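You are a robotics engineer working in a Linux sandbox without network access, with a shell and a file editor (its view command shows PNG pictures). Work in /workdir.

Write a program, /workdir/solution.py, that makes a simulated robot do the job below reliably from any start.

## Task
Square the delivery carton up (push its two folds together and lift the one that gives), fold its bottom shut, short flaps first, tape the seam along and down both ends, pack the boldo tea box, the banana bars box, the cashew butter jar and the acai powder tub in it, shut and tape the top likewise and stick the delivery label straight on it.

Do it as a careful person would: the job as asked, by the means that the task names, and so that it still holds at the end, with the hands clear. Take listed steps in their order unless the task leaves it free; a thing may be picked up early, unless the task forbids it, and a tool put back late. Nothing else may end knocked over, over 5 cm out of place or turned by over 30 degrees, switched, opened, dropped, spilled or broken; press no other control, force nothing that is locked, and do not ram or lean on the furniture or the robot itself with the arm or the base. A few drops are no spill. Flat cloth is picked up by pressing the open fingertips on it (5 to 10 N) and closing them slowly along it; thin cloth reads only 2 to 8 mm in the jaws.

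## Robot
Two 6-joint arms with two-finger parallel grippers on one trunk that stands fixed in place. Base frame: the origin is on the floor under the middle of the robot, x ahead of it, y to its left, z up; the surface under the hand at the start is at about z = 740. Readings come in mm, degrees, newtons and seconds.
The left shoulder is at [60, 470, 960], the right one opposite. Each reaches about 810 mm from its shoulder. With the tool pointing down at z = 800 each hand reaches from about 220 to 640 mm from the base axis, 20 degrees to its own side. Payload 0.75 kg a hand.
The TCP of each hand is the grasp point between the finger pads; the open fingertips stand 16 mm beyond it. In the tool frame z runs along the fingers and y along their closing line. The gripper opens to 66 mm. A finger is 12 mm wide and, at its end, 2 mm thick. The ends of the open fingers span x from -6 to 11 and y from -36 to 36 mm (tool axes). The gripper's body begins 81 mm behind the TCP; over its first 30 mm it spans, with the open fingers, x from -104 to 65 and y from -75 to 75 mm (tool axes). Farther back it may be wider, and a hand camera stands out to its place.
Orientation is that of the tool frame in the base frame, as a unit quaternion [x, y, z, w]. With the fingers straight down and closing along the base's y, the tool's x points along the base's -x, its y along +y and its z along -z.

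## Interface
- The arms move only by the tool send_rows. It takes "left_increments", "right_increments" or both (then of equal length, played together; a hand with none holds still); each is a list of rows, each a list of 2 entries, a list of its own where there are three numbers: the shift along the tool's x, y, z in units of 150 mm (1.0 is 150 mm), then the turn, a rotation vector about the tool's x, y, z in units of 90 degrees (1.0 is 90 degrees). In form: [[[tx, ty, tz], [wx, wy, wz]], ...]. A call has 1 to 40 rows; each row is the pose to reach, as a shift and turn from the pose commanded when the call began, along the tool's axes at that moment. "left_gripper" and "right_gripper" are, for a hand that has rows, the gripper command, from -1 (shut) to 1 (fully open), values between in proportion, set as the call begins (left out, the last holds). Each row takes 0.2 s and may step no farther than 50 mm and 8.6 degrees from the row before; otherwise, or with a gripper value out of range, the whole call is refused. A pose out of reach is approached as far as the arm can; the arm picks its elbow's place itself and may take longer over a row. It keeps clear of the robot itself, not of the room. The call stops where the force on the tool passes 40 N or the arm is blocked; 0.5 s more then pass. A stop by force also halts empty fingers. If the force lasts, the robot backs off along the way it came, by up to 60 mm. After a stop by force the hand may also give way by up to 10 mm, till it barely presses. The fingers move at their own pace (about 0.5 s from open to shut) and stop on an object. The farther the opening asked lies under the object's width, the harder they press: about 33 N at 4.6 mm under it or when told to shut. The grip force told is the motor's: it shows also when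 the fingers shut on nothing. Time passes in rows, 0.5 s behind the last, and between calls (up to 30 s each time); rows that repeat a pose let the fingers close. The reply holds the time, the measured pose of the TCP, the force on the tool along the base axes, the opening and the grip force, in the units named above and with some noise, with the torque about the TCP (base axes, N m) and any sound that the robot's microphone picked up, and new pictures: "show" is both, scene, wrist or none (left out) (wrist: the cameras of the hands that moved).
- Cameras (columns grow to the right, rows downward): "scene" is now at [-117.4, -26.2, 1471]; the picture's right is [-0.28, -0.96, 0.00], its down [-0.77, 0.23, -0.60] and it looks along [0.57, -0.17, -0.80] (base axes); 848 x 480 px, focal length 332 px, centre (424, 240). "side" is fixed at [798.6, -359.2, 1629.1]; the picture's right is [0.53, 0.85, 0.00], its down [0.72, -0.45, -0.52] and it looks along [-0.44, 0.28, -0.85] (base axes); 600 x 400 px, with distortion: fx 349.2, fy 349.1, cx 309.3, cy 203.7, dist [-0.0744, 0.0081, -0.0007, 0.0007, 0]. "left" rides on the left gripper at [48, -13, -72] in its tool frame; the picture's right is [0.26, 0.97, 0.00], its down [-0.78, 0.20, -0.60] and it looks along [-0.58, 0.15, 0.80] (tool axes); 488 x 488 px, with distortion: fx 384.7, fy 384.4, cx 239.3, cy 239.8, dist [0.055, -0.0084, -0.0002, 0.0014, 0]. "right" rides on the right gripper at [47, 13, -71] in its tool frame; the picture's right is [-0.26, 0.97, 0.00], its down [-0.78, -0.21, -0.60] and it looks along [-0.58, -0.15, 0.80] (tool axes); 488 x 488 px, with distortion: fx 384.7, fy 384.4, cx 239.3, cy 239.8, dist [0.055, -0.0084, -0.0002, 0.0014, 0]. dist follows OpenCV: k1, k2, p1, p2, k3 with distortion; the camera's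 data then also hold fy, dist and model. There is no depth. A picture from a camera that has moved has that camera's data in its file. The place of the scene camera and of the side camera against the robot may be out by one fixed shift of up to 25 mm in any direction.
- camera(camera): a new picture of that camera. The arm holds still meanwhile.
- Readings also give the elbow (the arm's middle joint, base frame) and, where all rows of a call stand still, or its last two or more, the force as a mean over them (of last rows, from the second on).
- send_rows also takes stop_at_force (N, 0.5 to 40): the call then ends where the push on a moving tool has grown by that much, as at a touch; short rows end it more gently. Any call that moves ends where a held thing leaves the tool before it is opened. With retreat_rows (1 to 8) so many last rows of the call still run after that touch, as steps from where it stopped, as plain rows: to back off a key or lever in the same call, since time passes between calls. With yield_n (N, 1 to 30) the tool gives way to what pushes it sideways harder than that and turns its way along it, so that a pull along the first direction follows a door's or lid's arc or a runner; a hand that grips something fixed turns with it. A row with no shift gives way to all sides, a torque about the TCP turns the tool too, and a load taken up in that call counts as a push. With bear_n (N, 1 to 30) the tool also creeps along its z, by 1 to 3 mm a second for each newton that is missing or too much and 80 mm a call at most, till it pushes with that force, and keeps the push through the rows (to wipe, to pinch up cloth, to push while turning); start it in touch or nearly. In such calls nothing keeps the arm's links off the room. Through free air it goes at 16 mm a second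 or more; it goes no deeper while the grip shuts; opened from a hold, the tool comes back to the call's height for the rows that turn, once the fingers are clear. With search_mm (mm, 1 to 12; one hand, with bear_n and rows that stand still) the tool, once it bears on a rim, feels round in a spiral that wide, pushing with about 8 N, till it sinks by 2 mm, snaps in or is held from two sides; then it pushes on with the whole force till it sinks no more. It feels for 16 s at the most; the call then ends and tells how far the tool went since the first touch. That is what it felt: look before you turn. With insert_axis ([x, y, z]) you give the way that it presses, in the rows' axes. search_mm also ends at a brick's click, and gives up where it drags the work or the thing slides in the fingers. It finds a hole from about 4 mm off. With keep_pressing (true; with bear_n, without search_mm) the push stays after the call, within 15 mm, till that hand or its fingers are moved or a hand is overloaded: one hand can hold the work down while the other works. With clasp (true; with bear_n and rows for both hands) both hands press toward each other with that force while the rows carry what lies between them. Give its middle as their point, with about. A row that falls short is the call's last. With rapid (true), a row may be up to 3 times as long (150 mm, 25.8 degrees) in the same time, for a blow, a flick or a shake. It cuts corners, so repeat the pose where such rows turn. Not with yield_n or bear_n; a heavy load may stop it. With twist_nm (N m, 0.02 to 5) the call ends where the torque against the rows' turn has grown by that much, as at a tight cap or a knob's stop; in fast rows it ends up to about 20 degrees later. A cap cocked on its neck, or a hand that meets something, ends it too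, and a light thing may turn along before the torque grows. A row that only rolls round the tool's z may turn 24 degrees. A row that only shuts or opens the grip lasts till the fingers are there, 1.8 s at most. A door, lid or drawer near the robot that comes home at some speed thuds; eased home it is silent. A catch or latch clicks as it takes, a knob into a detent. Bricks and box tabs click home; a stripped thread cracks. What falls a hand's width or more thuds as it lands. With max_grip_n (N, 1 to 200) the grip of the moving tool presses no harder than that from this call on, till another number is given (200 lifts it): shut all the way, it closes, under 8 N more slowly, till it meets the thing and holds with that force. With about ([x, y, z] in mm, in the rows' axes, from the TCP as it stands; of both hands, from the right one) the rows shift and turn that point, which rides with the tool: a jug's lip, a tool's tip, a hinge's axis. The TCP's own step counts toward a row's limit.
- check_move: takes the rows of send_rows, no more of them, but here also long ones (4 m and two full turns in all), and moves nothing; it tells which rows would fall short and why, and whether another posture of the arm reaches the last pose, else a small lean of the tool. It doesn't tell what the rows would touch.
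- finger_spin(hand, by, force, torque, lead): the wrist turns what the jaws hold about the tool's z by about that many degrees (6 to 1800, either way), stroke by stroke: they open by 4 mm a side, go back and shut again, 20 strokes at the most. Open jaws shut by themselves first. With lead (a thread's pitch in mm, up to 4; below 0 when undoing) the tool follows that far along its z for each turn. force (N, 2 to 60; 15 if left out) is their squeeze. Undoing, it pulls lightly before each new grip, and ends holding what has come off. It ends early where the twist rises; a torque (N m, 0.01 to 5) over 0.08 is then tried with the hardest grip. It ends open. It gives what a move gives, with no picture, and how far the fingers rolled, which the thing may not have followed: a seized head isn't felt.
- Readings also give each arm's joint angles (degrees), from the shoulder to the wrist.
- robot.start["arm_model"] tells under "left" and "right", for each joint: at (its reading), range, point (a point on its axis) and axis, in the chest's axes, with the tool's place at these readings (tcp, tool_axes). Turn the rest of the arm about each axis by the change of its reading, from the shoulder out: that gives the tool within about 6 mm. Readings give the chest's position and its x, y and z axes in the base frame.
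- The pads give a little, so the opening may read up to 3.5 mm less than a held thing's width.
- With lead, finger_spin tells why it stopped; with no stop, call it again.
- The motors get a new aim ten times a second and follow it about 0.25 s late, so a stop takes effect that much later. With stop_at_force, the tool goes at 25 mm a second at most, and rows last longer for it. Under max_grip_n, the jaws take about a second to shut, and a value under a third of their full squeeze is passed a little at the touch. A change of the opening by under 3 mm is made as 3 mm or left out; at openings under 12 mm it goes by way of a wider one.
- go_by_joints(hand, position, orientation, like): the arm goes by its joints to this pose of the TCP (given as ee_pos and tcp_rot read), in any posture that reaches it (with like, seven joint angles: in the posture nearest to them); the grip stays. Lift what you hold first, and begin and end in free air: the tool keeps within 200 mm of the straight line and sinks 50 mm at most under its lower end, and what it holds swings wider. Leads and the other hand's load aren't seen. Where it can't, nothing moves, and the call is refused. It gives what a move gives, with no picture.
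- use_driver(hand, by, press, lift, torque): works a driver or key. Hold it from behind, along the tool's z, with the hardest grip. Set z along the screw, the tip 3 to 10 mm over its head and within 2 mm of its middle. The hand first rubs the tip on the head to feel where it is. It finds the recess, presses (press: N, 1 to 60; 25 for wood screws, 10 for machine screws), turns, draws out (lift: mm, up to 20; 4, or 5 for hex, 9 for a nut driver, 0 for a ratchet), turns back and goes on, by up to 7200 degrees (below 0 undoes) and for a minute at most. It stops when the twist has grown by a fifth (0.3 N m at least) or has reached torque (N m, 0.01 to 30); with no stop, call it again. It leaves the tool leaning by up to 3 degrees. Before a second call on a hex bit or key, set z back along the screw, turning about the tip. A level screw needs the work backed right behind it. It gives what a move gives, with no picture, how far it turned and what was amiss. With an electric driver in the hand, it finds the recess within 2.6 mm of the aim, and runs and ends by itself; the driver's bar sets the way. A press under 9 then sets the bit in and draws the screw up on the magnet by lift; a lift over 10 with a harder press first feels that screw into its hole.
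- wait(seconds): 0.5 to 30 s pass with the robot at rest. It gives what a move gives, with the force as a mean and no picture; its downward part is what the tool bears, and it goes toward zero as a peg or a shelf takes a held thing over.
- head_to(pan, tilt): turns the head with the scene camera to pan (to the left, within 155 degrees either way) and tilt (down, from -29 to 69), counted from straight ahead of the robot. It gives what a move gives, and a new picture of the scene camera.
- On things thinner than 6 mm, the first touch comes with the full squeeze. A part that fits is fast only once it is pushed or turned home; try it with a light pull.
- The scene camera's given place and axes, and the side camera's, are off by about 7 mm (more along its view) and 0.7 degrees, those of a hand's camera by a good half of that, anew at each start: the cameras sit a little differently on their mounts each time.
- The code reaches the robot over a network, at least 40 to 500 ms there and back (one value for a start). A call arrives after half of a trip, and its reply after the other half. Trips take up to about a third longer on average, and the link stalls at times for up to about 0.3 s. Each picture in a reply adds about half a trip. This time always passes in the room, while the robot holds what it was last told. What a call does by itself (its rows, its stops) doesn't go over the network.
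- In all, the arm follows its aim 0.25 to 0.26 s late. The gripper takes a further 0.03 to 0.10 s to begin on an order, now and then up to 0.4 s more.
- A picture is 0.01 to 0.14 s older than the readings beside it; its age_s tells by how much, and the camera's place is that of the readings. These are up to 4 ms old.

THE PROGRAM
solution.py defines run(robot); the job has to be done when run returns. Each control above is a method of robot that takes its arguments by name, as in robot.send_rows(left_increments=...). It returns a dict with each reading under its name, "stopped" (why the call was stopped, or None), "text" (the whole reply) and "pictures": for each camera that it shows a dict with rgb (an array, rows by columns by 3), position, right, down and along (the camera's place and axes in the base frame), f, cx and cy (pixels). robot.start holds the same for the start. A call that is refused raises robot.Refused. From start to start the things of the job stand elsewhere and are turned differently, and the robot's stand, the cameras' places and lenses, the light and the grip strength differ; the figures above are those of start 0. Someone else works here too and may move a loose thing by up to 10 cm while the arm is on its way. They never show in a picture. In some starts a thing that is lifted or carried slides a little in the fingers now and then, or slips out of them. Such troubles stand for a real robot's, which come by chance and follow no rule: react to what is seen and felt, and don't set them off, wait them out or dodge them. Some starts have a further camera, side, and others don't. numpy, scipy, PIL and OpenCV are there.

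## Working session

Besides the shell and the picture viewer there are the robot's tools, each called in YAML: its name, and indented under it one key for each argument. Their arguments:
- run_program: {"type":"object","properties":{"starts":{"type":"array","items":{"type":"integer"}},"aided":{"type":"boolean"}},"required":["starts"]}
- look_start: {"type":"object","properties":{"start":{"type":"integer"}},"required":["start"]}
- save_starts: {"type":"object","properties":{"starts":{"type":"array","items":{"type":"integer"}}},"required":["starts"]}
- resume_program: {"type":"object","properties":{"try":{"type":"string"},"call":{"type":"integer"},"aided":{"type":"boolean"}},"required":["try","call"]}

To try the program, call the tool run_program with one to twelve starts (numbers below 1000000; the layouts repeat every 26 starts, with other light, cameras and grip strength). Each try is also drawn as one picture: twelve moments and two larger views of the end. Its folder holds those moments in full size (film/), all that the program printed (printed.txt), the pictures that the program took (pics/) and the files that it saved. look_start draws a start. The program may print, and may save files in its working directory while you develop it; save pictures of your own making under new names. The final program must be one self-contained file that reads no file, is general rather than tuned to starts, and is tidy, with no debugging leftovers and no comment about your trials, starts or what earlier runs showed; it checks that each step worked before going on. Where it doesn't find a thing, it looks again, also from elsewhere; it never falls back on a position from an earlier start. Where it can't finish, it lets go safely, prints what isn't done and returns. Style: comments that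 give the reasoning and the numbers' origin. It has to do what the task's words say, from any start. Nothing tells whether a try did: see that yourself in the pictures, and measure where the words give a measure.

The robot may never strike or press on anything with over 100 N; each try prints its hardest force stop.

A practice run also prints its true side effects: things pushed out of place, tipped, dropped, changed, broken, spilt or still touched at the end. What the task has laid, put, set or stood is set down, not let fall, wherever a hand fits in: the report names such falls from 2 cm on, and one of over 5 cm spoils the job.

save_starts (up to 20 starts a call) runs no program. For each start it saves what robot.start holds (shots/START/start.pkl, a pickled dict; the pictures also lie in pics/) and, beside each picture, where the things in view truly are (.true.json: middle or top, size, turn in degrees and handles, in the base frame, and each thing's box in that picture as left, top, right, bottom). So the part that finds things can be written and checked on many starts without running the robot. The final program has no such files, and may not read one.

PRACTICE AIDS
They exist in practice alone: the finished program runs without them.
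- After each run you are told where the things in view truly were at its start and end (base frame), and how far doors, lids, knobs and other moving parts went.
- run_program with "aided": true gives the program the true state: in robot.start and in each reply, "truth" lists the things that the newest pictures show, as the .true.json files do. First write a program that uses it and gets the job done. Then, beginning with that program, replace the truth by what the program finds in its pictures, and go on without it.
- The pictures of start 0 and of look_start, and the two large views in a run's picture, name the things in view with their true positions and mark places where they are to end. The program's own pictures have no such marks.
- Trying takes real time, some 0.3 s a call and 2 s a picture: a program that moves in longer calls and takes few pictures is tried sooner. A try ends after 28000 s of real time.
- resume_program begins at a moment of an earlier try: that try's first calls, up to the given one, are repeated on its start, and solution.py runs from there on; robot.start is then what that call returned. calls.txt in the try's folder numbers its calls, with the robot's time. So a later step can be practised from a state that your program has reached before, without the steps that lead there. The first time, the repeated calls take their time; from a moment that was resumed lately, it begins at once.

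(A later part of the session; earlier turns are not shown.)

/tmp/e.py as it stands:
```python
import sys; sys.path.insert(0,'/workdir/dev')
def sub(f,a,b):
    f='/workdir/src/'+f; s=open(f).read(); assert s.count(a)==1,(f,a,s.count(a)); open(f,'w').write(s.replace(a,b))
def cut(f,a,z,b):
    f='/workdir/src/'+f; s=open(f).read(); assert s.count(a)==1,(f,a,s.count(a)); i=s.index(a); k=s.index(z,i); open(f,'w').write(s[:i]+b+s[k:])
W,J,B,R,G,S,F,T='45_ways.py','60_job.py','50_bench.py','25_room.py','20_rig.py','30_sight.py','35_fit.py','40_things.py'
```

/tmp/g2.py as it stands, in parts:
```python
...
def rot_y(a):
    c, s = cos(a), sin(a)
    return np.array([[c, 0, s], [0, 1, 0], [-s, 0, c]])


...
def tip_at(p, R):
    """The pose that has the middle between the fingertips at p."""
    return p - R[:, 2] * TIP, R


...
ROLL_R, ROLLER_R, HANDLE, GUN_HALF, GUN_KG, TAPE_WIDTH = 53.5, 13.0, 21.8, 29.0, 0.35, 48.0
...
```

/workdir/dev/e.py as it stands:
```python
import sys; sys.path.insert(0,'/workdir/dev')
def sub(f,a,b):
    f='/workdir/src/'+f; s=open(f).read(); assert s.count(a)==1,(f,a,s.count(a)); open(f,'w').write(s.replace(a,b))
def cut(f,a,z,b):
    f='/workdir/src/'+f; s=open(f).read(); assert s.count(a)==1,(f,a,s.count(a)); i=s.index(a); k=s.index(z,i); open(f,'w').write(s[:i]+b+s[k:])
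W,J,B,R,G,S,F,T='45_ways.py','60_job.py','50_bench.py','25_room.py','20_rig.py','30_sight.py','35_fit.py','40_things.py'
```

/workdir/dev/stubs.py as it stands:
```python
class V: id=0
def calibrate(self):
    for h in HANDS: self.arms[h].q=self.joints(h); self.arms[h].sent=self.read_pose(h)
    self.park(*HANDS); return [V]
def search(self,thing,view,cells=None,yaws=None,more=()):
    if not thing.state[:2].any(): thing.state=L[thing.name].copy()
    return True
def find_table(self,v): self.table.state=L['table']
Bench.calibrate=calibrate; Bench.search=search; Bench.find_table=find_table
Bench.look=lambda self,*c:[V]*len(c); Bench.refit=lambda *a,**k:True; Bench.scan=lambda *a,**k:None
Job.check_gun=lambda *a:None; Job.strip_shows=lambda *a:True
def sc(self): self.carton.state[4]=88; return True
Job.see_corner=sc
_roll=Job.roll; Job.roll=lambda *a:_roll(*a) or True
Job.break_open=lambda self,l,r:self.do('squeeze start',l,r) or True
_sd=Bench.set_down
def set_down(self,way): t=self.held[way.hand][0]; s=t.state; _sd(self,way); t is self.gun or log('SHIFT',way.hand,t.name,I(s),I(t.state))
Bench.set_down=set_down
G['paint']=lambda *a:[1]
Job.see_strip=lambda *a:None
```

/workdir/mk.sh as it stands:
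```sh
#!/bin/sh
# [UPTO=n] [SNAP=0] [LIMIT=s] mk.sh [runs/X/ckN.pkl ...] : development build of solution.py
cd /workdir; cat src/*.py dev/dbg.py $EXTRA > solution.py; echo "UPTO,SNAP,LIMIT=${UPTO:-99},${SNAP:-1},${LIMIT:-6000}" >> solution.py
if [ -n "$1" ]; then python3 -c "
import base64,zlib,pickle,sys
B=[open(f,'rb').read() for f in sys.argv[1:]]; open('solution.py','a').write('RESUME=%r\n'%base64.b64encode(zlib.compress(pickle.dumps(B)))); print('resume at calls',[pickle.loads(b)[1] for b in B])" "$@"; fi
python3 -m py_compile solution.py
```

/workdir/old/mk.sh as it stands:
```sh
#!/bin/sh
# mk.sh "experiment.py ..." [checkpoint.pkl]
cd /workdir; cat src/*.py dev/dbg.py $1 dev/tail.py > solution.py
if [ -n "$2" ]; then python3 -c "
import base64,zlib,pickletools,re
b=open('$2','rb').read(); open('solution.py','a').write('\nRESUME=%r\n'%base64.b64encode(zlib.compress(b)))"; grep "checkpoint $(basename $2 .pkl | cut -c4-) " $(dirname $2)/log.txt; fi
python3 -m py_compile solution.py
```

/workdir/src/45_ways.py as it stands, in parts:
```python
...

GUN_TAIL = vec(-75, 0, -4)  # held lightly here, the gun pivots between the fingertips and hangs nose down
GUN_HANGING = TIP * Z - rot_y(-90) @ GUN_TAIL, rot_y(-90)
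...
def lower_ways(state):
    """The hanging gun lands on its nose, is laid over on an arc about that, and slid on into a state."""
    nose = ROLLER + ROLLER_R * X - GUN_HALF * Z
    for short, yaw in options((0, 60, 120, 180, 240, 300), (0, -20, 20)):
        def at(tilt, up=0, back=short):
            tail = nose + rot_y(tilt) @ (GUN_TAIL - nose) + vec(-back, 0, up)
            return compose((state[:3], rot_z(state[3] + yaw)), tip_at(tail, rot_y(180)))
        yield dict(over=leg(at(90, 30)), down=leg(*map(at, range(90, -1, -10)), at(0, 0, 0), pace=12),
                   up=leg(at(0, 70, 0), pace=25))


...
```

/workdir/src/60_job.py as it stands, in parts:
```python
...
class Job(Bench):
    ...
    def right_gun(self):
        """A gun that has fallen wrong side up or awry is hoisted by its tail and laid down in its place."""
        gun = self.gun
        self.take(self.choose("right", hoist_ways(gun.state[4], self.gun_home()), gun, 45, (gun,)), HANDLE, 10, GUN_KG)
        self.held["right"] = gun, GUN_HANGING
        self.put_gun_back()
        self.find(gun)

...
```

View /workdir/v/a.png

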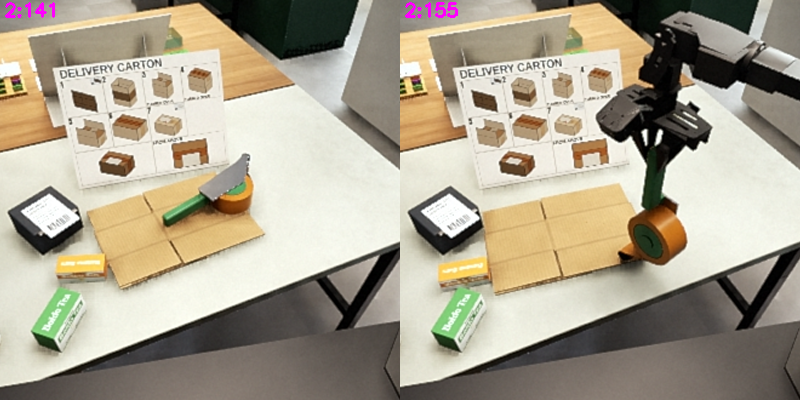

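```bash
cd /workdir/dev; python3 - <<'EOF'
from e import *
sub(J,"gun, 45, (gun,)), HANDLE, 10, GUN_KG)","gun, 45, (gun,)), HANDLE, 200, GUN_KG)")
sub(W,"# held lightly here, the gun","# held here, the gun")
sub(W,'''    """The hanging gun lands on its nose, is laid over on an arc about that, and slid on into a state."""''','''    """The hanging gun lands on its nose, is laid over on an arc about that, and slid on into a state.

    The fingers lean at first, so that their friction keeps the nose ahead.
    """''')
sub(W,"tip_at(tail, rot_y(180)))","tip_at(tail, rot_y(180 - 0.4 * tilt)))")
EOF
cd ..; SNAP=0 ./mk.sh; time ./dry.py 0 10 19 1
```

```text
0: == 4 tape the bottom #90 t219 real 9 shifts 2 |   EXC IndexError: index 4 is out of bounds for axis 0 with size 4 < <genexpr>:2195 < spy:2551 < choose:621 < choose:2552 < gun_pick:2196 < possible:26 < take_gun:2207 < tape:2315 < go:2606
  EXC IndexError: index 4 is out of bounds for axis 0 with size 4 < <genexpr>:2195 < spy:2551 < choose:621 < choose:2552 < gun_pick:2196 < possible:26 < take_gun:2207 < tape:2315 < go:2606 < run:2472 < run:2613
END #96 t231 real 9
10: == 4 tape the bottom #90 t219 real 7 shifts 2 (same) ick:2196 < possible:26 < take_gun:2207 < tape:2315 < go:2606
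19: == 4 tape the bottom #75 t177 real 8 shifts 1 (same) ick:2196 < possible:26 < take_gun:2207 < tape:2315 < go:2606
1: == 4 tape the bottom #115 t265 real 11 shifts 4 (same) ick:2196 < possible:26 < take_gun:2207 < tape:2315 < go:2606
real	0m20.470s
user	0m35.820s
sys	0m0.182s
```

```bash
cd /workdir; sed -i "s/thing.state=L\[thing.name\].copy()/thing.state=np.r_[L[thing.name],thing.state[len(L[thing.name]):]]/" dev/stubs.py; time ./dry.py 0 10 19 1
```

```text
0: == 12 stick the label on #337 t802 real 28 shifts 5 | END #366 t860 real 29
10: == 12 stick the label on #358 t838 real 27 shifts 6 | END #387 t897 real 28
19: == 12 stick the label on #336 t777 real 24 shifts 5 | END #365 t836 real 26
1: == 12 stick the label on #378 t874 real 27 shifts 8 | END #407 t933 real 28
real	0m57.912s
user	1m51.194s
sys	0m0.231s
```

run_program:
  starts: [26,27,29,30,32,33,34,36,38,39,45,46]
  aided: true

```text
start 26: the program ran to its end; ended at 1463 s after 655 calls; force stops 1, the hardest at 40 N; side effects: none; picture: runs/087_start26/film.png
truly, at the start (base frame, mm): delivery carton middle [384.0, -190.0, 742.0], turned -92.0 degrees; boldo tea box middle [259.0, 185.0, 770.0], turned 67.0 degrees; delivery carton inside top [339.0, -188.0, 818.0], turned -92.0 degrees; banana bars box middle [415.0, 50.0, 761.0], turned -15.0 degrees; cashew butter jar middle [389.0, 217.0, 773.0], turned 52.0 degrees; acai powder tub middle [558.0, -55.0, 777.0], turned 93.0 degrees; delivery label middle [535.0, 95.0, 815.0], turned -87.0 degrees; delivery carton left wall middle [385.0, -154.0, 748.0], turned to 2.0 degrees (shut 90.0, open 0.0); delivery carton left bottom flap middle [300.0, -152.0, 748.0], turned to 0.0 degrees (shut 90.0, open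 0.0); delivery carton front bottom flap middle [295.0, -187.0, 742.0], turned to 0.0 degrees (shut 90.0, open 0.0); delivery carton left top flap middle [470.0, -157.0, 748.0], turned to 0.0 degrees (shut 90.0, open 0.0); delivery carton back wall middle [379.0, -339.0, 751.0], turned to 178.0 degrees (shut 90.0, open 0.0); delivery carton front top flap middle [472.0, -193.0, 742.0], turned to 0.0 degrees (shut 90.0, open 0.0); label feeder middle [561.0, 96.0, 777.0], turned -87.0 degrees; delivery carton back bottom flap middle [290.0, -336.0, 751.0], turned to 0.0 degrees (shut 90.0, open 0.0); delivery carton back top flap middle [467.0, -342.0, 751.0], turned to 0.0 degrees (shut 90.0, open 0.0)
truly, at the end (base frame, mm): boldo tea box middle [381.0, -105.0, 777.0], turned 61.0 degrees; delivery carton inside top [433.0, -145.0, 748.0], turned -28.0 degrees; banana bars box middle [487.0, -165.0, 768.0], turned 62.0 degrees; cashew butter jar middle [415.0, -182.0, 776.0], turned -178.0 degrees; acai powder tub middle [453.0, -111.0, 781.0], turned 97.0 degrees; delivery label middle [448.0, -114.0, 845.0], turned -116.0 degrees
truly, parts that move: delivery carton left wall turns from 90 (shut) to 0 (open) degrees: 2 at the start, 2 to 134.8 on the way, 88 at the end; delivery carton left bottom flap turns from 90 (shut) to 0 (open) degrees: 0 at the start, 0 to 99.4 on the way, 89.7 at the end; delivery carton front bottom flap turns from 90 (shut) to 0 (open) degrees: 0 at the start, -0.1 to 90.4 on the way, 90 at the end; delivery carton left top flap turns from 90 (shut) to 0 (open) degrees: 0 at the start, 0 to 93.6 on the way, 90 at the end; delivery carton back wall turns from 90 (shut) to 0 (open) degrees: 178 at the start, 45.2 to 178 on the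 way, 92 at the end; delivery carton front top flap turns from 90 (shut) to 0 (open) degrees: 0 at the start, -4.7 to 90.4 on the way, 90.3 at the end; delivery carton back bottom flap turns from 90 (shut) to 0 (open) degrees: 0 at the start, -2.4 to 90.3 on the way, 89.9 at the end; delivery carton back top flap turns from 90 (shut) to 0 (open) degrees: 0 at the start, -1.1 to 90.3 on the way, 90.2 at the end

start 27: the program ran to its end; ended at 1230 s after 679 calls; force stops 0; side effects: none; picture: runs/087_start27/film.png
truly, at the start (base frame, mm): boldo tea box middle [357.0, -25.0, 770.0], turned 172.0 degrees; delivery carton inside top [395.0, -187.0, 818.0], turned -102.0 degrees; banana bars box middle [502.0, 0.0, 761.0], turned 114.0 degrees; cashew butter jar middle [419.0, 119.0, 773.0], turned 64.0 degrees; acai powder tub middle [509.0, 125.0, 777.0], turned -25.0 degrees; delivery label middle [618.0, 61.0, 815.0], turned -102.0 degrees; delivery carton back bottom flap middle [320.0, -325.0, 751.0], turned to 0.0 degrees (shut 90.0, open 0.0); delivery carton back wall middle [407.0, -343.0, 751.0], turned to 178.0 degrees (shut 90.0, open 0.0); delivery carton front bottom flap middle [352.0, -178.0, 742.0], turned to 0.0 degrees (shut 90.0, open 0.0); delivery carton left bottom flap middle [364.0, -145.0, 748.0], turned to 0.0 degrees (shut 90.0, open 0.0); delivery carton left wall middle [447.0, -163.0, 748.0], turned to 2.0 degrees (shut 90.0, open 0.0); delivery carton back top flap middle [494.0, -362.0, 751.0], turned to 0.0 degrees (shut 90.0, open 0.0); delivery carton front top flap middle [526.0, -216.0, 742.0], turned to 0.0 degrees (shut 90.0, open 0.0); delivery carton left top flap middle [530.0, -181.0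, 748.0], turned to 0.0 degrees (shut 90.0, open 0.0); green tape gun middle [370.0, -582.0, 769.0], turned -2.0 degrees; leaflet middle [715.0, -334.0, 873.0], turned -102.0 degrees
truly, at the end (base frame, mm): boldo tea box middle [371.0, -93.0, 777.0], turned 64.0 degrees; delivery carton inside top [431.0, -139.0, 748.0], turned -27.0 degrees; banana bars box middle [491.0, -153.0, 768.0], turned 62.0 degrees; cashew butter jar middle [413.0, -177.0, 776.0], turned -169.0 degrees; acai powder tub middle [444.0, -100.0, 781.0], turned 41.0 degrees; delivery label middle [442.0, -108.0, 845.0], turned -116.0 degrees; green tape gun middle [380.0, -585.0, 769.0], turned -2.0 degrees
truly, parts that move: delivery carton back bottom flap turns from 90 (shut) to 0 (open) degrees: 0 at the start, -2.9 to 90.3 on the way, 90 at the end; delivery carton back wall turns from 90 (shut) to 0 (open) degrees: 178 at the start, 45 to 178 on the way, 92.5 at the end; delivery carton front bottom flap turns from 90 (shut) to 0 (open) degrees: 0 at the start, 0 to 90.4 on the way, 90 at the end; delivery carton left bottom flap turns from 90 (shut) to 0 (open) degrees: 0 at the start, 0 to 103.9 on the way, 89.7 at the end; delivery carton left wall turns from 90 (shut) to 0 (open) degrees: 2 at the start, 2 to 135 on the way, 87.5 at the end; delivery carton back top flap turns from 90 (shut) to 0 (open) degrees: 0 at the start, -5.1 to 90.3 on the way, 90.2 at the end; delivery carton front top flap turns from 90 (shut) to 0 (open) degrees: 0 at the start, -2.9 to 90.3 on the way, 90.3 at the end; delivery carton left top flap turns from 90 (shut) to 0 (open) degrees: 0 at the start, 0 to 98.4 on the way, 90 at the end

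start 29: the program ran to its end; ended at 967 s after 492 calls; force stops 0; side effects: ord tea on the floor; picture: runs/087_start29/film.png
truly, at the start (base frame, mm): delivery carton middle [359.0, -195.0, 742.0], turned -80.0 degrees; boldo tea box middle [349.0, 46.0, 770.0], turned -91.0 degrees; delivery carton inside top [315.0, -202.0, 818.0], turned -80.0 degrees; banana bars box middle [524.0, -2.0, 761.0], turned -13.0 degrees; cashew butter jar middle [309.0, 182.0, 773.0], turned 19.0 degrees; acai powder tub middle [392.0, 177.0, 777.0], turned -7.0 degrees; delivery label middle [555.0, 121.0, 815.0], turned -70.0 degrees; delivery carton left wall middle [353.0, -160.0, 748.0], turned to 2.0 degrees (shut 90.0, open 0.0); delivery carton left top flap middle [436.0, -146.0, 748.0], turned to 0.0 degrees (shut 90.0, open 0.0); delivery carton front top flap middle [446.0, -180.0, 742.0], turned to 0.0 degrees (shut 90.0, open 0.0); delivery carton left bottom flap middle [269.0, -175.0, 748.0], turned to 0.0 degrees (shut 90.0, open 0.0); delivery carton front bottom flap middle [271.0, -210.0, 742.0], turned to 0.0 degrees (shut 90.0, open 0.0); delivery carton back wall middle [384.0, -342.0, 751.0], turned to 178.0 degrees (shut 90.0, open 0.0); delivery carton back top flap middle [472.0, -327.0, 751.0], turned to 0.0 degrees (shut 90.0, open 0.0); delivery carton back bottom flap middle [297.0, -358.0, 751.0], turned to 0.0 degrees (shut 90.0, open 0.0); leaflet middle [719.0, -196.0, 873.0], turned -87.0 degrees
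truly, at the end (base frame, mm): delivery carton middle [459.0, -203.0, 792.0], turned -26.0 degrees; boldo tea box middle [296.0, -54.0, 25.0], turned -106.0 degrees; delivery carton inside top [425.0, -272.0, 748.0], turned -26.0 degrees; banana bars box middle [323.0, 313.0, 761.0], turned -54.0 degrees; cashew butter jar middle [561.0, 355.0, 773.0], turned -11.0 degrees; acai powder tub middle [432.0, 251.0, 777.0], turned 67.0 degrees; delivery label middle [555.0, 121.0, 815.0], turned -70.0 degrees; delivery carton back top flap middle [397.0, -345.0, 881.0], turned to -0.8 degrees (shut 90.0, open 0.0); delivery carton left top flap middle [328.0, -225.0, 877.0], turned to -0.0 degrees (shut 90.0, open 0.0); delivery carton back wall middle [397.0, -344.0, 792.0], turned to 92.6 degrees (shut 90.0, open 0.0); delivery carton front top flap middle [460.0, -203.0, 881.0], turned to -0.5 degrees (shut 90.0, open 0.0); delivery carton right top flap middle [529.0, -323.0, 877.0], turned to 0.0 degrees (shut 90.0, open 0.0); delivery carton left wall middle [328.0, -225.0, 792.0], turned to 87.4 degrees (shut 90.0, open 0.0)
truly, parts that move: delivery carton left wall turns from 90 (shut) to 0 (open) degrees: 2 at the start, 2 to 135 on the way, 87.4 at the end; delivery carton left top flap turns from 90 (shut) to 0 (open) degrees: 0 at the start, 0 to 0 on the way, -0 at the end; delivery carton front top flap turns from 90 (shut) to 0 (open) degrees: 0 at the start, -4.3 to 1.9 on the way, -0.5 at the end; delivery carton left bottom flap turns from 90 (shut) to 0 (open) degrees: 0 at the start, 0 to 107.8 on the way, 89.9 at the end; delivery carton front bottom flap turns from 90 (shut) to 0 (open) degrees: 0 at the start, -0.3 to 90.4 on the way, 90.2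 at the end; delivery carton back wall turns from 90 (shut) to 0 (open) degrees: 178 at the start, 45 to 178 on the way, 92.6 at the end; delivery carton back top flap turns from 90 (shut) to 0 (open) degrees: 0 at the start, -0.8 to 4 on the way, -0.8 at the end; delivery carton back bottom flap turns from 90 (shut) to 0 (open) degrees: 0 at the start, -3 to 90.3 on the way, 90.2 at the end

start 30: the program ran to its end; ended at 1311 s after 688 calls; force stops 1, the hardest at 40 N; side effects: none; picture: runs/087_start30/film.png
truly, at the start (base frame, mm): delivery carton middle [342.0, -188.0, 742.0], turned -92.0 degrees; boldo tea box middle [301.0, 87.0, 770.0], turned 76.0 degrees; delivery carton inside top [297.0, -186.0, 818.0], turned -92.0 degrees; banana bars box middle [373.0, -23.0, 761.0], turned 0.0 degrees; cashew butter jar middle [477.0, -22.0, 773.0], turned -114.0 degrees; acai powder tub middle [413.0, 158.0, 777.0], turned 64.0 degrees; delivery label middle [580.0, 87.0, 815.0], turned -71.0 degrees; delivery carton left wall middle [343.0, -153.0, 748.0], turned to 2.0 degrees (shut 90.0, open 0.0); delivery carton back wall middle [337.0, -338.0, 751.0], turned to 178.0 degrees (shut 90.0, open 0.0); delivery carton front top flap middle [431.0, -191.0, 742.0], turned to 0.0 degrees (shut 90.0, open 0.0); delivery carton front bottom flap middle [253.0, -185.0, 742.0], turned to 0.0 degrees (shut 90.0, open 0.0); delivery carton left top flap middle [428.0, -155.0, 748.0], turned to 0.0 degrees (shut 90.0, open 0.0); delivery carton left bottom flap middle [258.0, -150.0, 748.0], turned to 0.0 degrees (shut 90.0, open 0.0); delivery carton back top flap middle [426.0, -340.0, 751.0], turned to 0.0 degrees (shut 90.0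, open 0.0); delivery carton back bottom flap middle [248.0, -335.0, 751.0], turned to 0.0 degrees (shut 90.0, open 0.0); label feeder middle [605.0, 95.0, 777.0], turned -71.0 degrees
truly, at the end (base frame, mm): boldo tea box middle [376.0, -97.0, 777.0], turned 62.0 degrees; delivery carton inside top [427.0, -142.0, 748.0], turned -29.0 degrees; banana bars box middle [484.0, -157.0, 768.0], turned -118.0 degrees; cashew butter jar middle [409.0, -173.0, 776.0], turned 15.0 degrees; acai powder tub middle [447.0, -112.0, 781.0], turned 73.0 degrees; delivery label middle [441.0, -108.0, 845.0], turned -117.0 degrees; green tape gun middle [397.0, -609.0, 769.0], turned 12.0 degrees
truly, parts that move: delivery carton left wall turns from 90 (shut) to 0 (open) degrees: 2 at the start, 2 to 135 on the way, 87.5 at the end; delivery carton back wall turns from 90 (shut) to 0 (open) degrees: 178 at the start, 45 to 178 on the way, 92.5 at the end; delivery carton front top flap turns from 90 (shut) to 0 (open) degrees: 0 at the start, -6.2 to 90.3 on the way, 90.3 at the end; delivery carton front bottom flap turns from 90 (shut) to 0 (open) degrees: 0 at the start, 0 to 90.3 on the way, 90 at the end; delivery carton left top flap turns from 90 (shut) to 0 (open) degrees: 0 at the start, -0.4 to 92.8 on the way, 89.9 at the end; delivery carton left bottom flap turns from 90 (shut) to 0 (open) degrees: 0 at the start, 0 to 101.1 on the way, 89.7 at the end; delivery carton back top flap turns from 90 (shut) to 0 (open) degrees: 0 at the start, -0.6 to 90.3 on the way, 90.2 at the end; delivery carton back bottom flap turns from 90 (shut) to 0 (open) degrees: 0 at the start, -2.4 to 90.3 on the way, 90 at the end

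start 32: the program ran to its end; ended at 1151 s after 651 calls; force stops 0; side effects: none; picture: runs/087_start32/film.png
truly, at the start (base frame, mm): delivery carton middle [460.0, -285.0, 742.0], turned -119.0 degrees; boldo tea box middle [333.0, 29.0, 770.0], turned 166.0 degrees; delivery carton inside top [421.0, -263.0, 818.0], turned -119.0 degrees; banana bars box middle [427.0, -89.0, 761.0], turned 172.0 degrees; cashew butter jar middle [307.0, 166.0, 773.0], turned 167.0 degrees; acai powder tub middle [512.0, 145.0, 777.0], turned 1.0 degrees; delivery label middle [513.0, 19.0, 815.0], turned -93.0 degrees; delivery carton left wall middle [477.0, -254.0, 748.0], turned to 2.0 degrees (shut 90.0, open 0.0); delivery carton left bottom flap middle [403.0, -213.0, 748.0], turned to 0.0 degrees (shut 90.0, open 0.0); delivery carton front bottom flap middle [382.0, -242.0, 742.0], turned to 0.0 degrees (shut 90.0, open 0.0); delivery carton left top flap middle [551.0, -296.0, 748.0], turned to 0.0 degrees (shut 90.0, open 0.0); delivery carton back wall middle [386.0, -416.0, 751.0], turned to 178.0 degrees (shut 90.0, open 0.0); delivery carton front top flap middle [537.0, -328.0, 742.0], turned to 0.0 degrees (shut 90.0, open 0.0); delivery carton back bottom flap middle [309.0, -372.0, 751.0], turned to 0.0 degrees (shut 90.0, open 0.0); delivery carton back top flap middle [464.0, -459.0, 751.0], turned to 0.0 degrees (shut 90.0, open 0.0); label feeder middle [539.0, 18.0, 777.0], turned -93.0 degrees
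truly, at the end (base frame, mm): boldo tea box middle [370.0, -108.0, 777.0], turned 60.0 degrees; delivery carton inside top [426.0, -149.0, 748.0], turned -29.0 degrees; banana bars box middle [481.0, -170.0, 768.0], turned 60.0 degrees; cashew butter jar middle [407.0, -181.0, 776.0], turned 27.0 degrees; acai powder tub middle [442.0, -114.0, 781.0], turned 46.0 degrees; delivery label middle [437.0, -117.0, 845.0], turned -117.0 degrees
truly, parts that move: delivery carton left wall turns from 90 (shut) to 0 (open) degrees: 2 at the start, 2 to 135 on the way, 87.5 at the end; delivery carton left bottom flap turns from 90 (shut) to 0 (open) degrees: 0 at the start, 0 to 109.2 on the way, 89.7 at the end; delivery carton front bottom flap turns from 90 (shut) to 0 (open) degrees: 0 at the start, -1.8 to 90.3 on the way, 90 at the end; delivery carton left top flap turns from 90 (shut) to 0 (open) degrees: 0 at the start, 0 to 94.5 on the way, 89.9 at the end; delivery carton back wall turns from 90 (shut) to 0 (open) degrees: 178 at the start, 45 to 178 on the way, 92.5 at the end; delivery carton front top flap turns from 90 (shut) to 0 (open) degrees: 0 at the start, -2.6 to 90.3 on the way, 90.3 at the end; delivery carton back bottom flap turns from 90 (shut) to 0 (open) degrees: 0 at the start, -3.5 to 90.3 on the way, 90 at the end; delivery carton back top flap turns from 90 (shut) to 0 (open) degrees: 0 at the start, -9.8 to 90.3 on the way, 90.2 at the end

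start 33: the program ran to its end; ended at 1256 s after 664 calls; force stops 0; side effects: none; picture: runs/087_start33/film.png
truly, at the start (base frame, mm): delivery carton middle [438.0, -309.0, 742.0], turned -110.0 degrees; boldo tea box middle [347.0, -28.0, 770.0], turned -78.0 degrees; delivery carton inside top [396.0, -294.0, 818.0], turned -110.0 degrees; banana bars box middle [447.0, -5.0, 761.0], turned 104.0 degrees; cashew butter jar middle [470.0, 106.0, 773.0], turned -88.0 degrees; acai powder tub middle [427.0, 206.0, 777.0], turned -84.0 degrees; delivery label middle [602.0, -29.0, 815.0], turned -64.0 degrees; label feeder middle [626.0, -18.0, 777.0], turned -64.0 degrees; delivery carton left bottom flap middle [370.0, -247.0, 748.0], turned to 0.0 degrees (shut 90.0, open 0.0); delivery carton front bottom flap middle [354.0, -279.0, 742.0], turned to 0.0 degrees (shut 90.0, open 0.0); delivery carton back bottom flap middle [303.0, -419.0, 751.0], turned to 0.0 degrees (shut 90.0, open 0.0); delivery carton left wall middle [450.0, -276.0, 748.0], turned to 2.0 degrees (shut 90.0, open 0.0); delivery carton back wall middle [386.0, -450.0, 751.0], turned to 178.0 degrees (shut 90.0, open 0.0); delivery carton right bottom flap middle [294.0, -454.0, 744.0], turned to -0.0 degrees (shut 90.0, open 0.0); delivery carton right wall middle [374.0, -483.0, 744.0], turned to 2.0 degrees (shut 90.0, open 0.0); delivery carton left top flap middle [529.0, -305.0, 748.0], turned to 0.0 degrees (shut 90.0, open 0.0)
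truly, at the end (base frame, mm): boldo tea box middle [385.0, -101.0, 777.0], turned -121.0 degrees; delivery carton inside top [437.0, -146.0, 748.0], turned -29.0 degrees; banana bars box middle [495.0, -163.0, 768.0], turned 63.0 degrees; cashew butter jar middle [418.0, -179.0, 776.0], turned 117.0 degrees; acai powder tub middle [452.0, -115.0, 781.0], turned -30.0 degrees; delivery label middle [453.0, -112.0, 845.0], turned -116.0 degrees
truly, parts that move: delivery carton left bottom flap turns from 90 (shut) to 0 (open) degrees: 0 at the start, 0 to 106 on the way, 89.7 at the end; delivery carton front bottom flap turns from 90 (shut) to 0 (open) degrees: 0 at the start, 0 to 90.3 on the way, 90 at the end; delivery carton back bottom flap turns from 90 (shut) to 0 (open) degrees: 0 at the start, -2.9 to 90.3 on the way, 90 at the end; delivery carton left wall turns from 90 (shut) to 0 (open) degrees: 2 at the start, 2 to 135 on the way, 87.5 at the end; delivery carton back wall turns from 90 (shut) to 0 (open) degrees: 178 at the start, 45 to 178 on the way, 92.5 at the end; delivery carton right bottom flap turns from 90 (shut) to 0 (open) degrees: -0 at the start, -0 to 101.9 on the way, 89.7 at the end; delivery carton right wall turns from 90 (shut) to 0 (open) degrees: 2 at the start, 2 to 135 on the way, 87.5 at the end; delivery carton left top flap turns from 90 (shut) to 0 (open) degrees: 0 at the start, 0 to 97.2 on the way, 90 at the end

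start 34: the program ran to its end; ended at 1179 s after 632 calls; force stops 0; side effects: none; picture: runs/087_start34/film.png
truly, at the start (base frame, mm): delivery carton middle [481.0, -144.0, 742.0], turned -74.0 degrees; boldo tea box middle [329.0, 47.0, 770.0], turned -66.0 degrees; delivery carton inside top [438.0, -156.0, 818.0], turned -74.0 degrees; banana bars box middle [461.0, 230.0, 761.0], turned -167.0 degrees; cashew butter jar middle [445.0, 87.0, 773.0], turned 72.0 degrees; acai powder tub middle [329.0, 262.0, 777.0], turned 134.0 degrees; delivery label middle [643.0, 153.0, 815.0], turned -75.0 degrees; delivery carton left bottom flap middle [390.0, -134.0, 748.0], turned to 0.0 degrees (shut 90.0, open 0.0); delivery carton front bottom flap middle [396.0, -169.0, 742.0], turned to 0.0 degrees (shut 90.0, open 0.0); delivery carton left wall middle [471.0, -111.0, 748.0], turned to 2.0 degrees (shut 90.0, open 0.0); delivery carton back bottom flap middle [437.0, -313.0, 751.0], turned to 0.0 degrees (shut 90.0, open 0.0); delivery carton right bottom flap middle [450.0, -345.0, 744.0], turned to -0.0 degrees (shut 90.0, open 0.0); delivery carton back wall middle [522.0, -288.0, 751.0], turned to 178.0 degrees (shut 90.0, open 0.0); delivery carton left top flap middle [553.0, -87.0, 748.0], turned to 0.0 degrees (shut 90.0, open 0.0); delivery carton right wall middle [532.0, -322.0, 744.0], turned to 2.0 degrees (shut 90.0, open 0.0); delivery carton front top flap middle [567.0, -120.0, 742.0], turned to 0.0 degrees (shut 90.0, open 0.0)
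truly, at the end (base frame, mm): boldo tea box middle [378.0, -98.0, 777.0], turned -122.0 degrees; delivery carton inside top [431.0, -143.0, 748.0], turned -27.0 degrees; banana bars box middle [481.0, -153.0, 768.0], turned 61.0 degrees; cashew butter jar middle [412.0, -175.0, 776.0], turned -31.0 degrees; acai powder tub middle [445.0, -110.0, 781.0], turned 92.0 degrees; delivery label middle [439.0, -110.0, 845.0], turned -116.0 degrees
truly, parts that move: delivery carton left bottom flap turns from 90 (shut) to 0 (open) degrees: 0 at the start, 0 to 105.7 on the way, 89.7 at the end; delivery carton front bottom flap turns from 90 (shut) to 0 (open) degrees: 0 at the start, -0.6 to 90.4 on the way, 90 at the end; delivery carton left wall turns from 90 (shut) to 0 (open) degrees: 2 at the start, 2 to 135 on the way, 88 at the end; delivery carton back bottom flap turns from 90 (shut) to 0 (open) degrees: 0 at the start, -3.3 to 90.3 on the way, 90 at the end; delivery carton right bottom flap turns from 90 (shut) to 0 (open) degrees: -0 at the start, -0 to 99.4 on the way, 89.7 at the end; delivery carton back wall turns from 90 (shut) to 0 (open) degrees: 178 at the start, 45 to 178 on the way, 92 at the end; delivery carton left top flap turns from 90 (shut) to 0 (open) degrees: 0 at the start, 0 to 95 on the way, 90 at the end; delivery carton right wall turns from 90 (shut) to 0 (open) degrees: 2 at the start, 2 to 135 on the way, 88 at the end

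start 36: the program ran to its end; ended at 1362 s after 781 calls; force stops 0; side effects: none; picture: runs/087_start36/film.png
truly, at the start (base frame, mm): delivery carton middle [545.0, -190.0, 742.0], turned -89.0 degrees; boldo tea box middle [445.0, 222.0, 770.0], turned -172.0 degrees; delivery carton inside top [501.0, -190.0, 818.0], turned -89.0 degrees; banana bars box middle [550.0, 33.0, 761.0], turned -116.0 degrees; cashew butter jar middle [375.0, -81.0, 773.0], turned -157.0 degrees; acai powder tub middle [559.0, 241.0, 777.0], turned -137.0 degrees; delivery label middle [663.0, 101.0, 815.0], turned -89.0 degrees; delivery carton front bottom flap middle [457.0, -190.0, 742.0], turned to 0.0 degrees (shut 90.0, open 0.0); delivery carton left bottom flap middle [460.0, -155.0, 748.0], turned to 0.0 degrees (shut 90.0, open 0.0); delivery carton back bottom flap middle [458.0, -340.0, 751.0], turned to 0.0 degrees (shut 90.0, open 0.0); delivery carton left wall middle [545.0, -155.0, 748.0], turned to 2.0 degrees (shut 90.0, open 0.0); delivery carton back wall middle [547.0, -340.0, 751.0], turned to 178.0 degrees (shut 90.0, open 0.0); label feeder middle [689.0, 102.0, 777.0], turned -89.0 degrees; delivery carton left top flap middle [630.0, -154.0, 748.0], turned to 0.0 degrees (shut 90.0, open 0.0)
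truly, at the end (base frame, mm): boldo tea box middle [421.0, -90.0, 777.0], turned 61.0 degrees; delivery carton inside top [474.0, -139.0, 748.0], turned -29.0 degrees; banana bars box middle [529.0, -153.0, 768.0], turned -119.0 degrees; cashew butter jar middle [454.0, -169.0, 776.0], turned 51.0 degrees; acai powder tub middle [489.0, -106.0, 781.0], turned -85.0 degrees; delivery label middle [484.0, -108.0, 845.0], turned -118.0 degrees
truly, parts that move: delivery carton front bottom flap turns from 90 (shut) to 0 (open) degrees: 0 at the start, 0 to 90.3 on the way, 90 at the end; delivery carton left bottom flap turns from 90 (shut) to 0 (open) degrees: 0 at the start, 0 to 105.6 on the way, 89.7 at the end; delivery carton back bottom flap turns from 90 (shut) to 0 (open) degrees: 0 at the start, -2.6 to 90.3 on the way, 90 at the end; delivery carton left wall turns from 90 (shut) to 0 (open) degrees: 2 at the start, 2 to 135 on the way, 88.4 at the end; delivery carton back wall turns from 90 (shut) to 0 (open) degrees: 178 at the start, 45 to 178 on the way, 91.6 at the end; delivery carton left top flap turns from 90 (shut) to 0 (open) degrees: 0 at the start, -1 to 100.7 on the way, 90 at the end; delivery carton front top flap turns from 90 (shut) to 0 (open) degrees: 0 at the start, -3.6 to 90.3 on the way, 90.3 at the end; delivery carton back top flap turns from 90 (shut) to 0 (open) degrees: 0 at the start, -1.7 to 90.3 on the way, 90.2 at the end

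start 38: the program ran to its end; ended at 1469 s after 665 calls; force stops 0; side effects: none; picture: runs/087_start38/film.png
truly, at the start (base frame, mm): delivery carton middle [457.0, -182.0, 742.0], turned -91.0 degrees; boldo tea box middle [366.0, 257.0, 770.0], turned -120.0 degrees; delivery carton inside top [413.0, -182.0, 818.0], turned -91.0 degrees; banana bars box middle [463.0, 54.0, 761.0], turned -57.0 degrees; cashew butter jar middle [334.0, 24.0, 773.0], turned -71.0 degrees; acai powder tub middle [525.0, 237.0, 777.0], turned 113.0 degrees; delivery label middle [580.0, 107.0, 815.0], turned -91.0 degrees; delivery carton left bottom flap middle [373.0, -146.0, 748.0], turned to 0.0 degrees (shut 90.0, open 0.0); delivery carton front bottom flap middle [368.0, -181.0, 742.0], turned to 0.0 degrees (shut 90.0, open 0.0); delivery carton left wall middle [458.0, -147.0, 748.0], turned to 2.0 degrees (shut 90.0, open 0.0); delivery carton back bottom flap middle [367.0, -331.0, 751.0], turned to 0.0 degrees (shut 90.0, open 0.0); delivery carton back wall middle [456.0, -332.0, 751.0], turned to 178.0 degrees (shut 90.0, open 0.0); delivery carton left top flap middle [542.0, -148.0, 748.0], turned to 0.0 degrees (shut 90.0, open 0.0); delivery carton front top flap middle [546.0, -183.0, 742.0], turned to 0.0 degrees (shut 90.0, open 0.0); delivery carton back top flap middle [544.0, -333.0, 751.0], turned to 0.0 degrees (shut 90.0, open 0.0)
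truly, at the end (base frame, mm): boldo tea box middle [379.0, -93.0, 777.0], turned 57.0 degrees; delivery carton inside top [435.0, -138.0, 748.0], turned -28.0 degrees; banana bars box middle [494.0, -155.0, 768.0], turned -116.0 degrees; cashew butter jar middle [421.0, -173.0, 776.0], turned 84.0 degrees; acai powder tub middle [448.0, -103.0, 781.0], turned 142.0 degrees; delivery label middle [442.0, -107.0, 845.0], turned -117.0 degrees
truly, parts that move: delivery carton left bottom flap turns from 90 (shut) to 0 (open) degrees: 0 at the start, 0 to 107.3 on the way, 89.7 at the end; delivery carton front bottom flap turns from 90 (shut) to 0 (open) degrees: 0 at the start, 0 to 90.4 on the way, 90 at the end; delivery carton left wall turns from 90 (shut) to 0 (open) degrees: 2 at the start, 2 to 135 on the way, 87.5 at the end; delivery carton back bottom flap turns from 90 (shut) to 0 (open) degrees: 0 at the start, -4 to 90.3 on the way, 89.9 at the end; delivery carton back wall turns from 90 (shut) to 0 (open) degrees: 178 at the start, 45 to 178 on the way, 92.5 at the end; delivery carton left top flap turns from 90 (shut) to 0 (open) degrees: 0 at the start, 0 to 96.9 on the way, 89.9 at the end; delivery carton front top flap turns from 90 (shut) to 0 (open) degrees: 0 at the start, -5.4 to 90.5 on the way, 90.3 at the end; delivery carton back top flap turns from 90 (shut) to 0 (open) degrees: 0 at the start, -1.2 to 90.3 on the way, 90.2 at the end

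start 39: the program ran to its end; ended at 1178 s after 663 calls; force stops 0; side effects: none; picture: runs/087_start39/film.png
truly, at the start (base frame, mm): delivery carton middle [424.0, -277.0, 742.0], turned -103.0 degrees; boldo tea box middle [368.0, -18.0, 770.0], turned -111.0 degrees; delivery carton inside top [381.0, -267.0, 818.0], turned -103.0 degrees; banana bars box middle [461.0, -52.0, 761.0], turned -113.0 degrees; cashew butter jar middle [510.0, 61.0, 773.0], turned -111.0 degrees; acai powder tub middle [425.0, 162.0, 777.0], turned 59.0 degrees; delivery label middle [625.0, 53.0, 815.0], turned -102.0 degrees; delivery carton left bottom flap middle [349.0, -224.0, 748.0], turned to 0.0 degrees (shut 90.0, open 0.0); delivery carton front bottom flap middle [338.0, -257.0, 742.0], turned to 0.0 degrees (shut 90.0, open 0.0); delivery carton left wall middle [432.0, -243.0, 748.0], turned to 2.0 degrees (shut 90.0, open 0.0); delivery carton back bottom flap middle [304.0, -403.0, 751.0], turned to 0.0 degrees (shut 90.0, open 0.0); delivery carton back wall middle [391.0, -423.0, 751.0], turned to 178.0 degrees (shut 90.0, open 0.0); delivery carton left top flap middle [515.0, -262.0, 748.0], turned to 0.0 degrees (shut 90.0, open 0.0); delivery carton front top flap middle [511.0, -297.0, 742.0], turned to 0.0 degrees (shut 90.0, open 0.0); delivery carton back top flap middle [477.0, -443.0, 751.0], turned to 0.0 degrees (shut 90.0, open 0.0)
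truly, at the end (base frame, mm): delivery carton middle [473.0, -84.0, 792.0], turned -30.0 degrees; boldo tea box middle [383.0, -107.0, 777.0], turned -123.0 degrees; delivery carton inside top [435.0, -150.0, 748.0], turned -30.0 degrees; banana bars box middle [488.0, -168.0, 768.0], turned -121.0 degrees; cashew butter jar middle [417.0, -181.0, 776.0], turned 11.0 degrees; acai powder tub middle [452.0, -119.0, 781.0], turned 92.0 degrees; delivery label middle [446.0, -123.0, 845.0], turned -118.0 degrees; delivery carton back top flap middle [421.0, -187.0, 843.0], turned to 90.2 degrees (shut 90.0, open 0.0)
truly, parts that move: delivery carton left bottom flap turns from 90 (shut) to 0 (open) degrees: 0 at the start, 0 to 106.1 on the way, 89.7 at the end; delivery carton front bottom flap turns from 90 (shut) to 0 (open) degrees: 0 at the start, -1 to 90.3 on the way, 90 at the end; delivery carton left wall turns from 90 (shut) to 0 (open) degrees: 2 at the start, 2 to 135 on the way, 87.6 at the end; delivery carton back bottom flap turns from 90 (shut) to 0 (open) degrees: 0 at the start, -2.4 to 90.3 on the way, 90 at the end; delivery carton back wall turns from 90 (shut) to 0 (open) degrees: 178 at the start, 45 to 178 on the way, 92.4 at the end; delivery carton left top flap turns from 90 (shut) to 0 (open) degrees: 0 at the start, -0.3 to 94.5 on the way, 89.9 at the end; delivery carton front top flap turns from 90 (shut) to 0 (open) degrees: 0 at the start, -2.9 to 90.4 on the way, 90.3 at the end; delivery carton back top flap turns from 90 (shut) to 0 (open) degrees: 0 at the start, -0.6 to 90.3 on the way, 90.2 at the end

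start 45: the program ran to its end; ended at 678 s after 300 calls; force stops 0; side effects: ord tea on the floor; ord tea was dropped, not set down; boldo tea box was let fall 71 cm into its place; picture: runs/087_start45/film.png
truly, at the start (base frame, mm): boldo tea box middle [394.0, 66.0, 770.0], turned -109.0 degrees; delivery carton inside top [347.0, -145.0, 818.0], turned -74.0 degrees; banana bars box middle [529.0, 83.0, 761.0], turned 62.0 degrees; cashew butter jar middle [401.0, 183.0, 773.0], turned -109.0 degrees; acai powder tub middle [446.0, 281.0, 777.0], turned 71.0 degrees; delivery label middle [657.0, 156.0, 815.0], turned -83.0 degrees; delivery carton left bottom flap middle [298.0, -123.0, 748.0], turned to 0.0 degrees (shut 90.0, open 0.0); delivery carton front bottom flap middle [304.0, -157.0, 742.0], turned to 0.0 degrees (shut 90.0, open 0.0); delivery carton left wall middle [380.0, -99.0, 748.0], turned to 2.0 degrees (shut 90.0, open 0.0); delivery carton back bottom flap middle [345.0, -302.0, 751.0], turned to 0.0 degrees (shut 90.0, open 0.0); delivery carton left top flap middle [462.0, -76.0, 748.0], turned to 0.0 degrees (shut 90.0, open 0.0); delivery carton back wall middle [431.0, -277.0, 751.0], turned to 178.0 degrees (shut 90.0, open 0.0); delivery carton right bottom flap middle [359.0, -334.0, 744.0], turned to -0.0 degrees (shut 90.0, open 0.0); label feeder middle [682.0, 159.0, 777.0], turned -83.0 degrees; delivery carton front top flap middle [475.0, -109.0, 742.0], turned to 0.0 degrees (shut 90.0, open 0.0); delivery carton right wall middle [441.0, -311.0, 744.0], turned to 2.0 degrees (shut 90.0, open 0.0)
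truly, at the end (base frame, mm): boldo tea box middle [243.0, -133.0, 50.0], turned -29.0 degrees; delivery carton inside top [426.0, -278.0, 748.0], turned -27.0 degrees; banana bars box middle [529.0, 83.0, 761.0], turned 62.0 degrees; cashew butter jar middle [401.0, 183.0, 773.0], turned -109.0 degrees; acai powder tub middle [446.0, 281.0, 777.0], turned 71.0 degrees; delivery label middle [657.0, 156.0, 815.0], turned -83.0 degrees; delivery carton back top flap middle [397.0, -350.0, 881.0], turned to -1.2 degrees (shut 90.0, open 0.0); delivery carton right top flap middle [529.0, -330.0, 877.0], turned to 0.0 degrees (shut 90.0, open 0.0); delivery carton left top flap middle [329.0, -229.0, 877.0], turned to -0.0 degrees (shut 90.0, open 0.0); delivery carton front top flap middle [461.0, -209.0, 881.0], turned to -0.8 degrees (shut 90.0, open 0.0); delivery carton back wall middle [397.0, -349.0, 792.0], turned to 92.6 degrees (shut 90.0, open 0.0)
truly, parts that move: delivery carton left bottom flap turns from 90 (shut) to 0 (open) degrees: 0 at the start, 0 to 106.3 on the way, 89.9 at the end; delivery carton front bottom flap turns from 90 (shut) to 0 (open) degrees: 0 at the start, 0 to 90.3 on the way, 90.2 at the end; delivery carton left wall turns from 90 (shut) to 0 (open) degrees: 2 at the start, 2 to 135 on the way, 87.4 at the end; delivery carton back bottom flap turns from 90 (shut) to 0 (open) degrees: 0 at the start, -2.1 to 90.3 on the way, 90.2 at the end; delivery carton left top flap turns from 90 (shut) to 0 (open) degrees: 0 at the start, 0 to 0 on the way, -0 at the end; delivery carton back wall turns from 90 (shut) to 0 (open) degrees: 178 at the start, 45 to 178 on the way, 92.6 at the end; delivery carton right bottom flap turns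 from 90 (shut) to 0 (open) degrees: -0 at the start, -0 to 99.9 on the way, 89.9 at the end; delivery carton front top flap turns from 90 (shut) to 0 (open) degrees: 0 at the start, -4.7 to 2.5 on the way, -0.8 at the end

start 46: the program ran to its end; ended at 1326 s after 619 calls; force stops 0; side effects: none; picture: runs/087_start46/film.png
truly, at the start (base frame, mm): delivery carton middle [437.0, -76.0, 742.0], turned -76.0 degrees; boldo tea box middle [369.0, 186.0, 770.0], turned 95.0 degrees; delivery carton inside top [393.0, -87.0, 818.0], turned -76.0 degrees; banana bars box middle [485.0, 143.0, 761.0], turned -133.0 degrees; cashew butter jar middle [440.0, 245.0, 773.0], turned 102.0 degrees; acai powder tub middle [467.0, 339.0, 777.0], turned 178.0 degrees; delivery label middle [637.0, 264.0, 815.0], turned -98.0 degrees; delivery carton left bottom flap middle [346.0, -62.0, 748.0], turned to 0.0 degrees (shut 90.0, open 0.0); delivery carton front bottom flap middle [350.0, -97.0, 742.0], turned to 0.0 degrees (shut 90.0, open 0.0); delivery carton left wall middle [428.0, -42.0, 748.0], turned to 2.0 degrees (shut 90.0, open 0.0); delivery carton back bottom flap middle [385.0, -243.0, 751.0], turned to 0.0 degrees (shut 90.0, open 0.0); delivery carton left top flap middle [511.0, -22.0, 748.0], turned to 0.0 degrees (shut 90.0, open 0.0); delivery carton back wall middle [472.0, -222.0, 751.0], turned to 178.0 degrees (shut 90.0, open 0.0); delivery carton front top flap middle [523.0, -56.0, 742.0], turned to 0.0 degrees (shut 90.0, open 0.0); label feeder middle [663.0, 260.0, 777.0], turned -98.0 degrees; delivery carton right wall middle [480.0, -256.0, 744.0], turned to 2.0 degrees (shut 90.0, open 0.0)
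truly, at the end (base frame, mm): boldo tea box middle [438.0, -95.0, 777.0], turned -121.0 degrees; delivery carton inside top [488.0, -144.0, 748.0], turned -29.0 degrees; banana bars box middle [548.0, -158.0, 768.0], turned 61.0 degrees; cashew butter jar middle [474.0, -175.0, 776.0], turned -117.0 degrees; acai powder tub middle [502.0, -114.0, 781.0], turned -130.0 degrees; delivery label middle [506.0, -113.0, 845.0], turned -118.0 degrees
truly, parts that move: delivery carton left bottom flap turns from 90 (shut) to 0 (open) degrees: 0 at the start, 0 to 107.3 on the way, 89.7 at the end; delivery carton front bottom flap turns from 90 (shut) to 0 (open) degrees: 0 at the start, -2.4 to 90.4 on the way, 90 at the end; delivery carton left wall turns from 90 (shut) to 0 (open) degrees: 2 at the start, 2 to 135 on the way, 87.5 at the end; delivery carton back bottom flap turns from 90 (shut) to 0 (open) degrees: 0 at the start, -2.8 to 90.3 on the way, 89.9 at the end; delivery carton left top flap turns from 90 (shut) to 0 (open) degrees: 0 at the start, 0 to 98.1 on the way, 90 at the end; delivery carton back wall turns from 90 (shut) to 0 (open) degrees: 178 at the start, 45 to 178 on the way, 92.5 at the end; delivery carton front top flap turns from 90 (shut) to 0 (open) degrees: 0 at the start, -2.5 to 90.4 on the way, 90.3 at the end; delivery carton right wall turns from 90 (shut) to 0 (open) degrees: 2 at the start, 2 to 135 on the way, 87.5 at the end
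```

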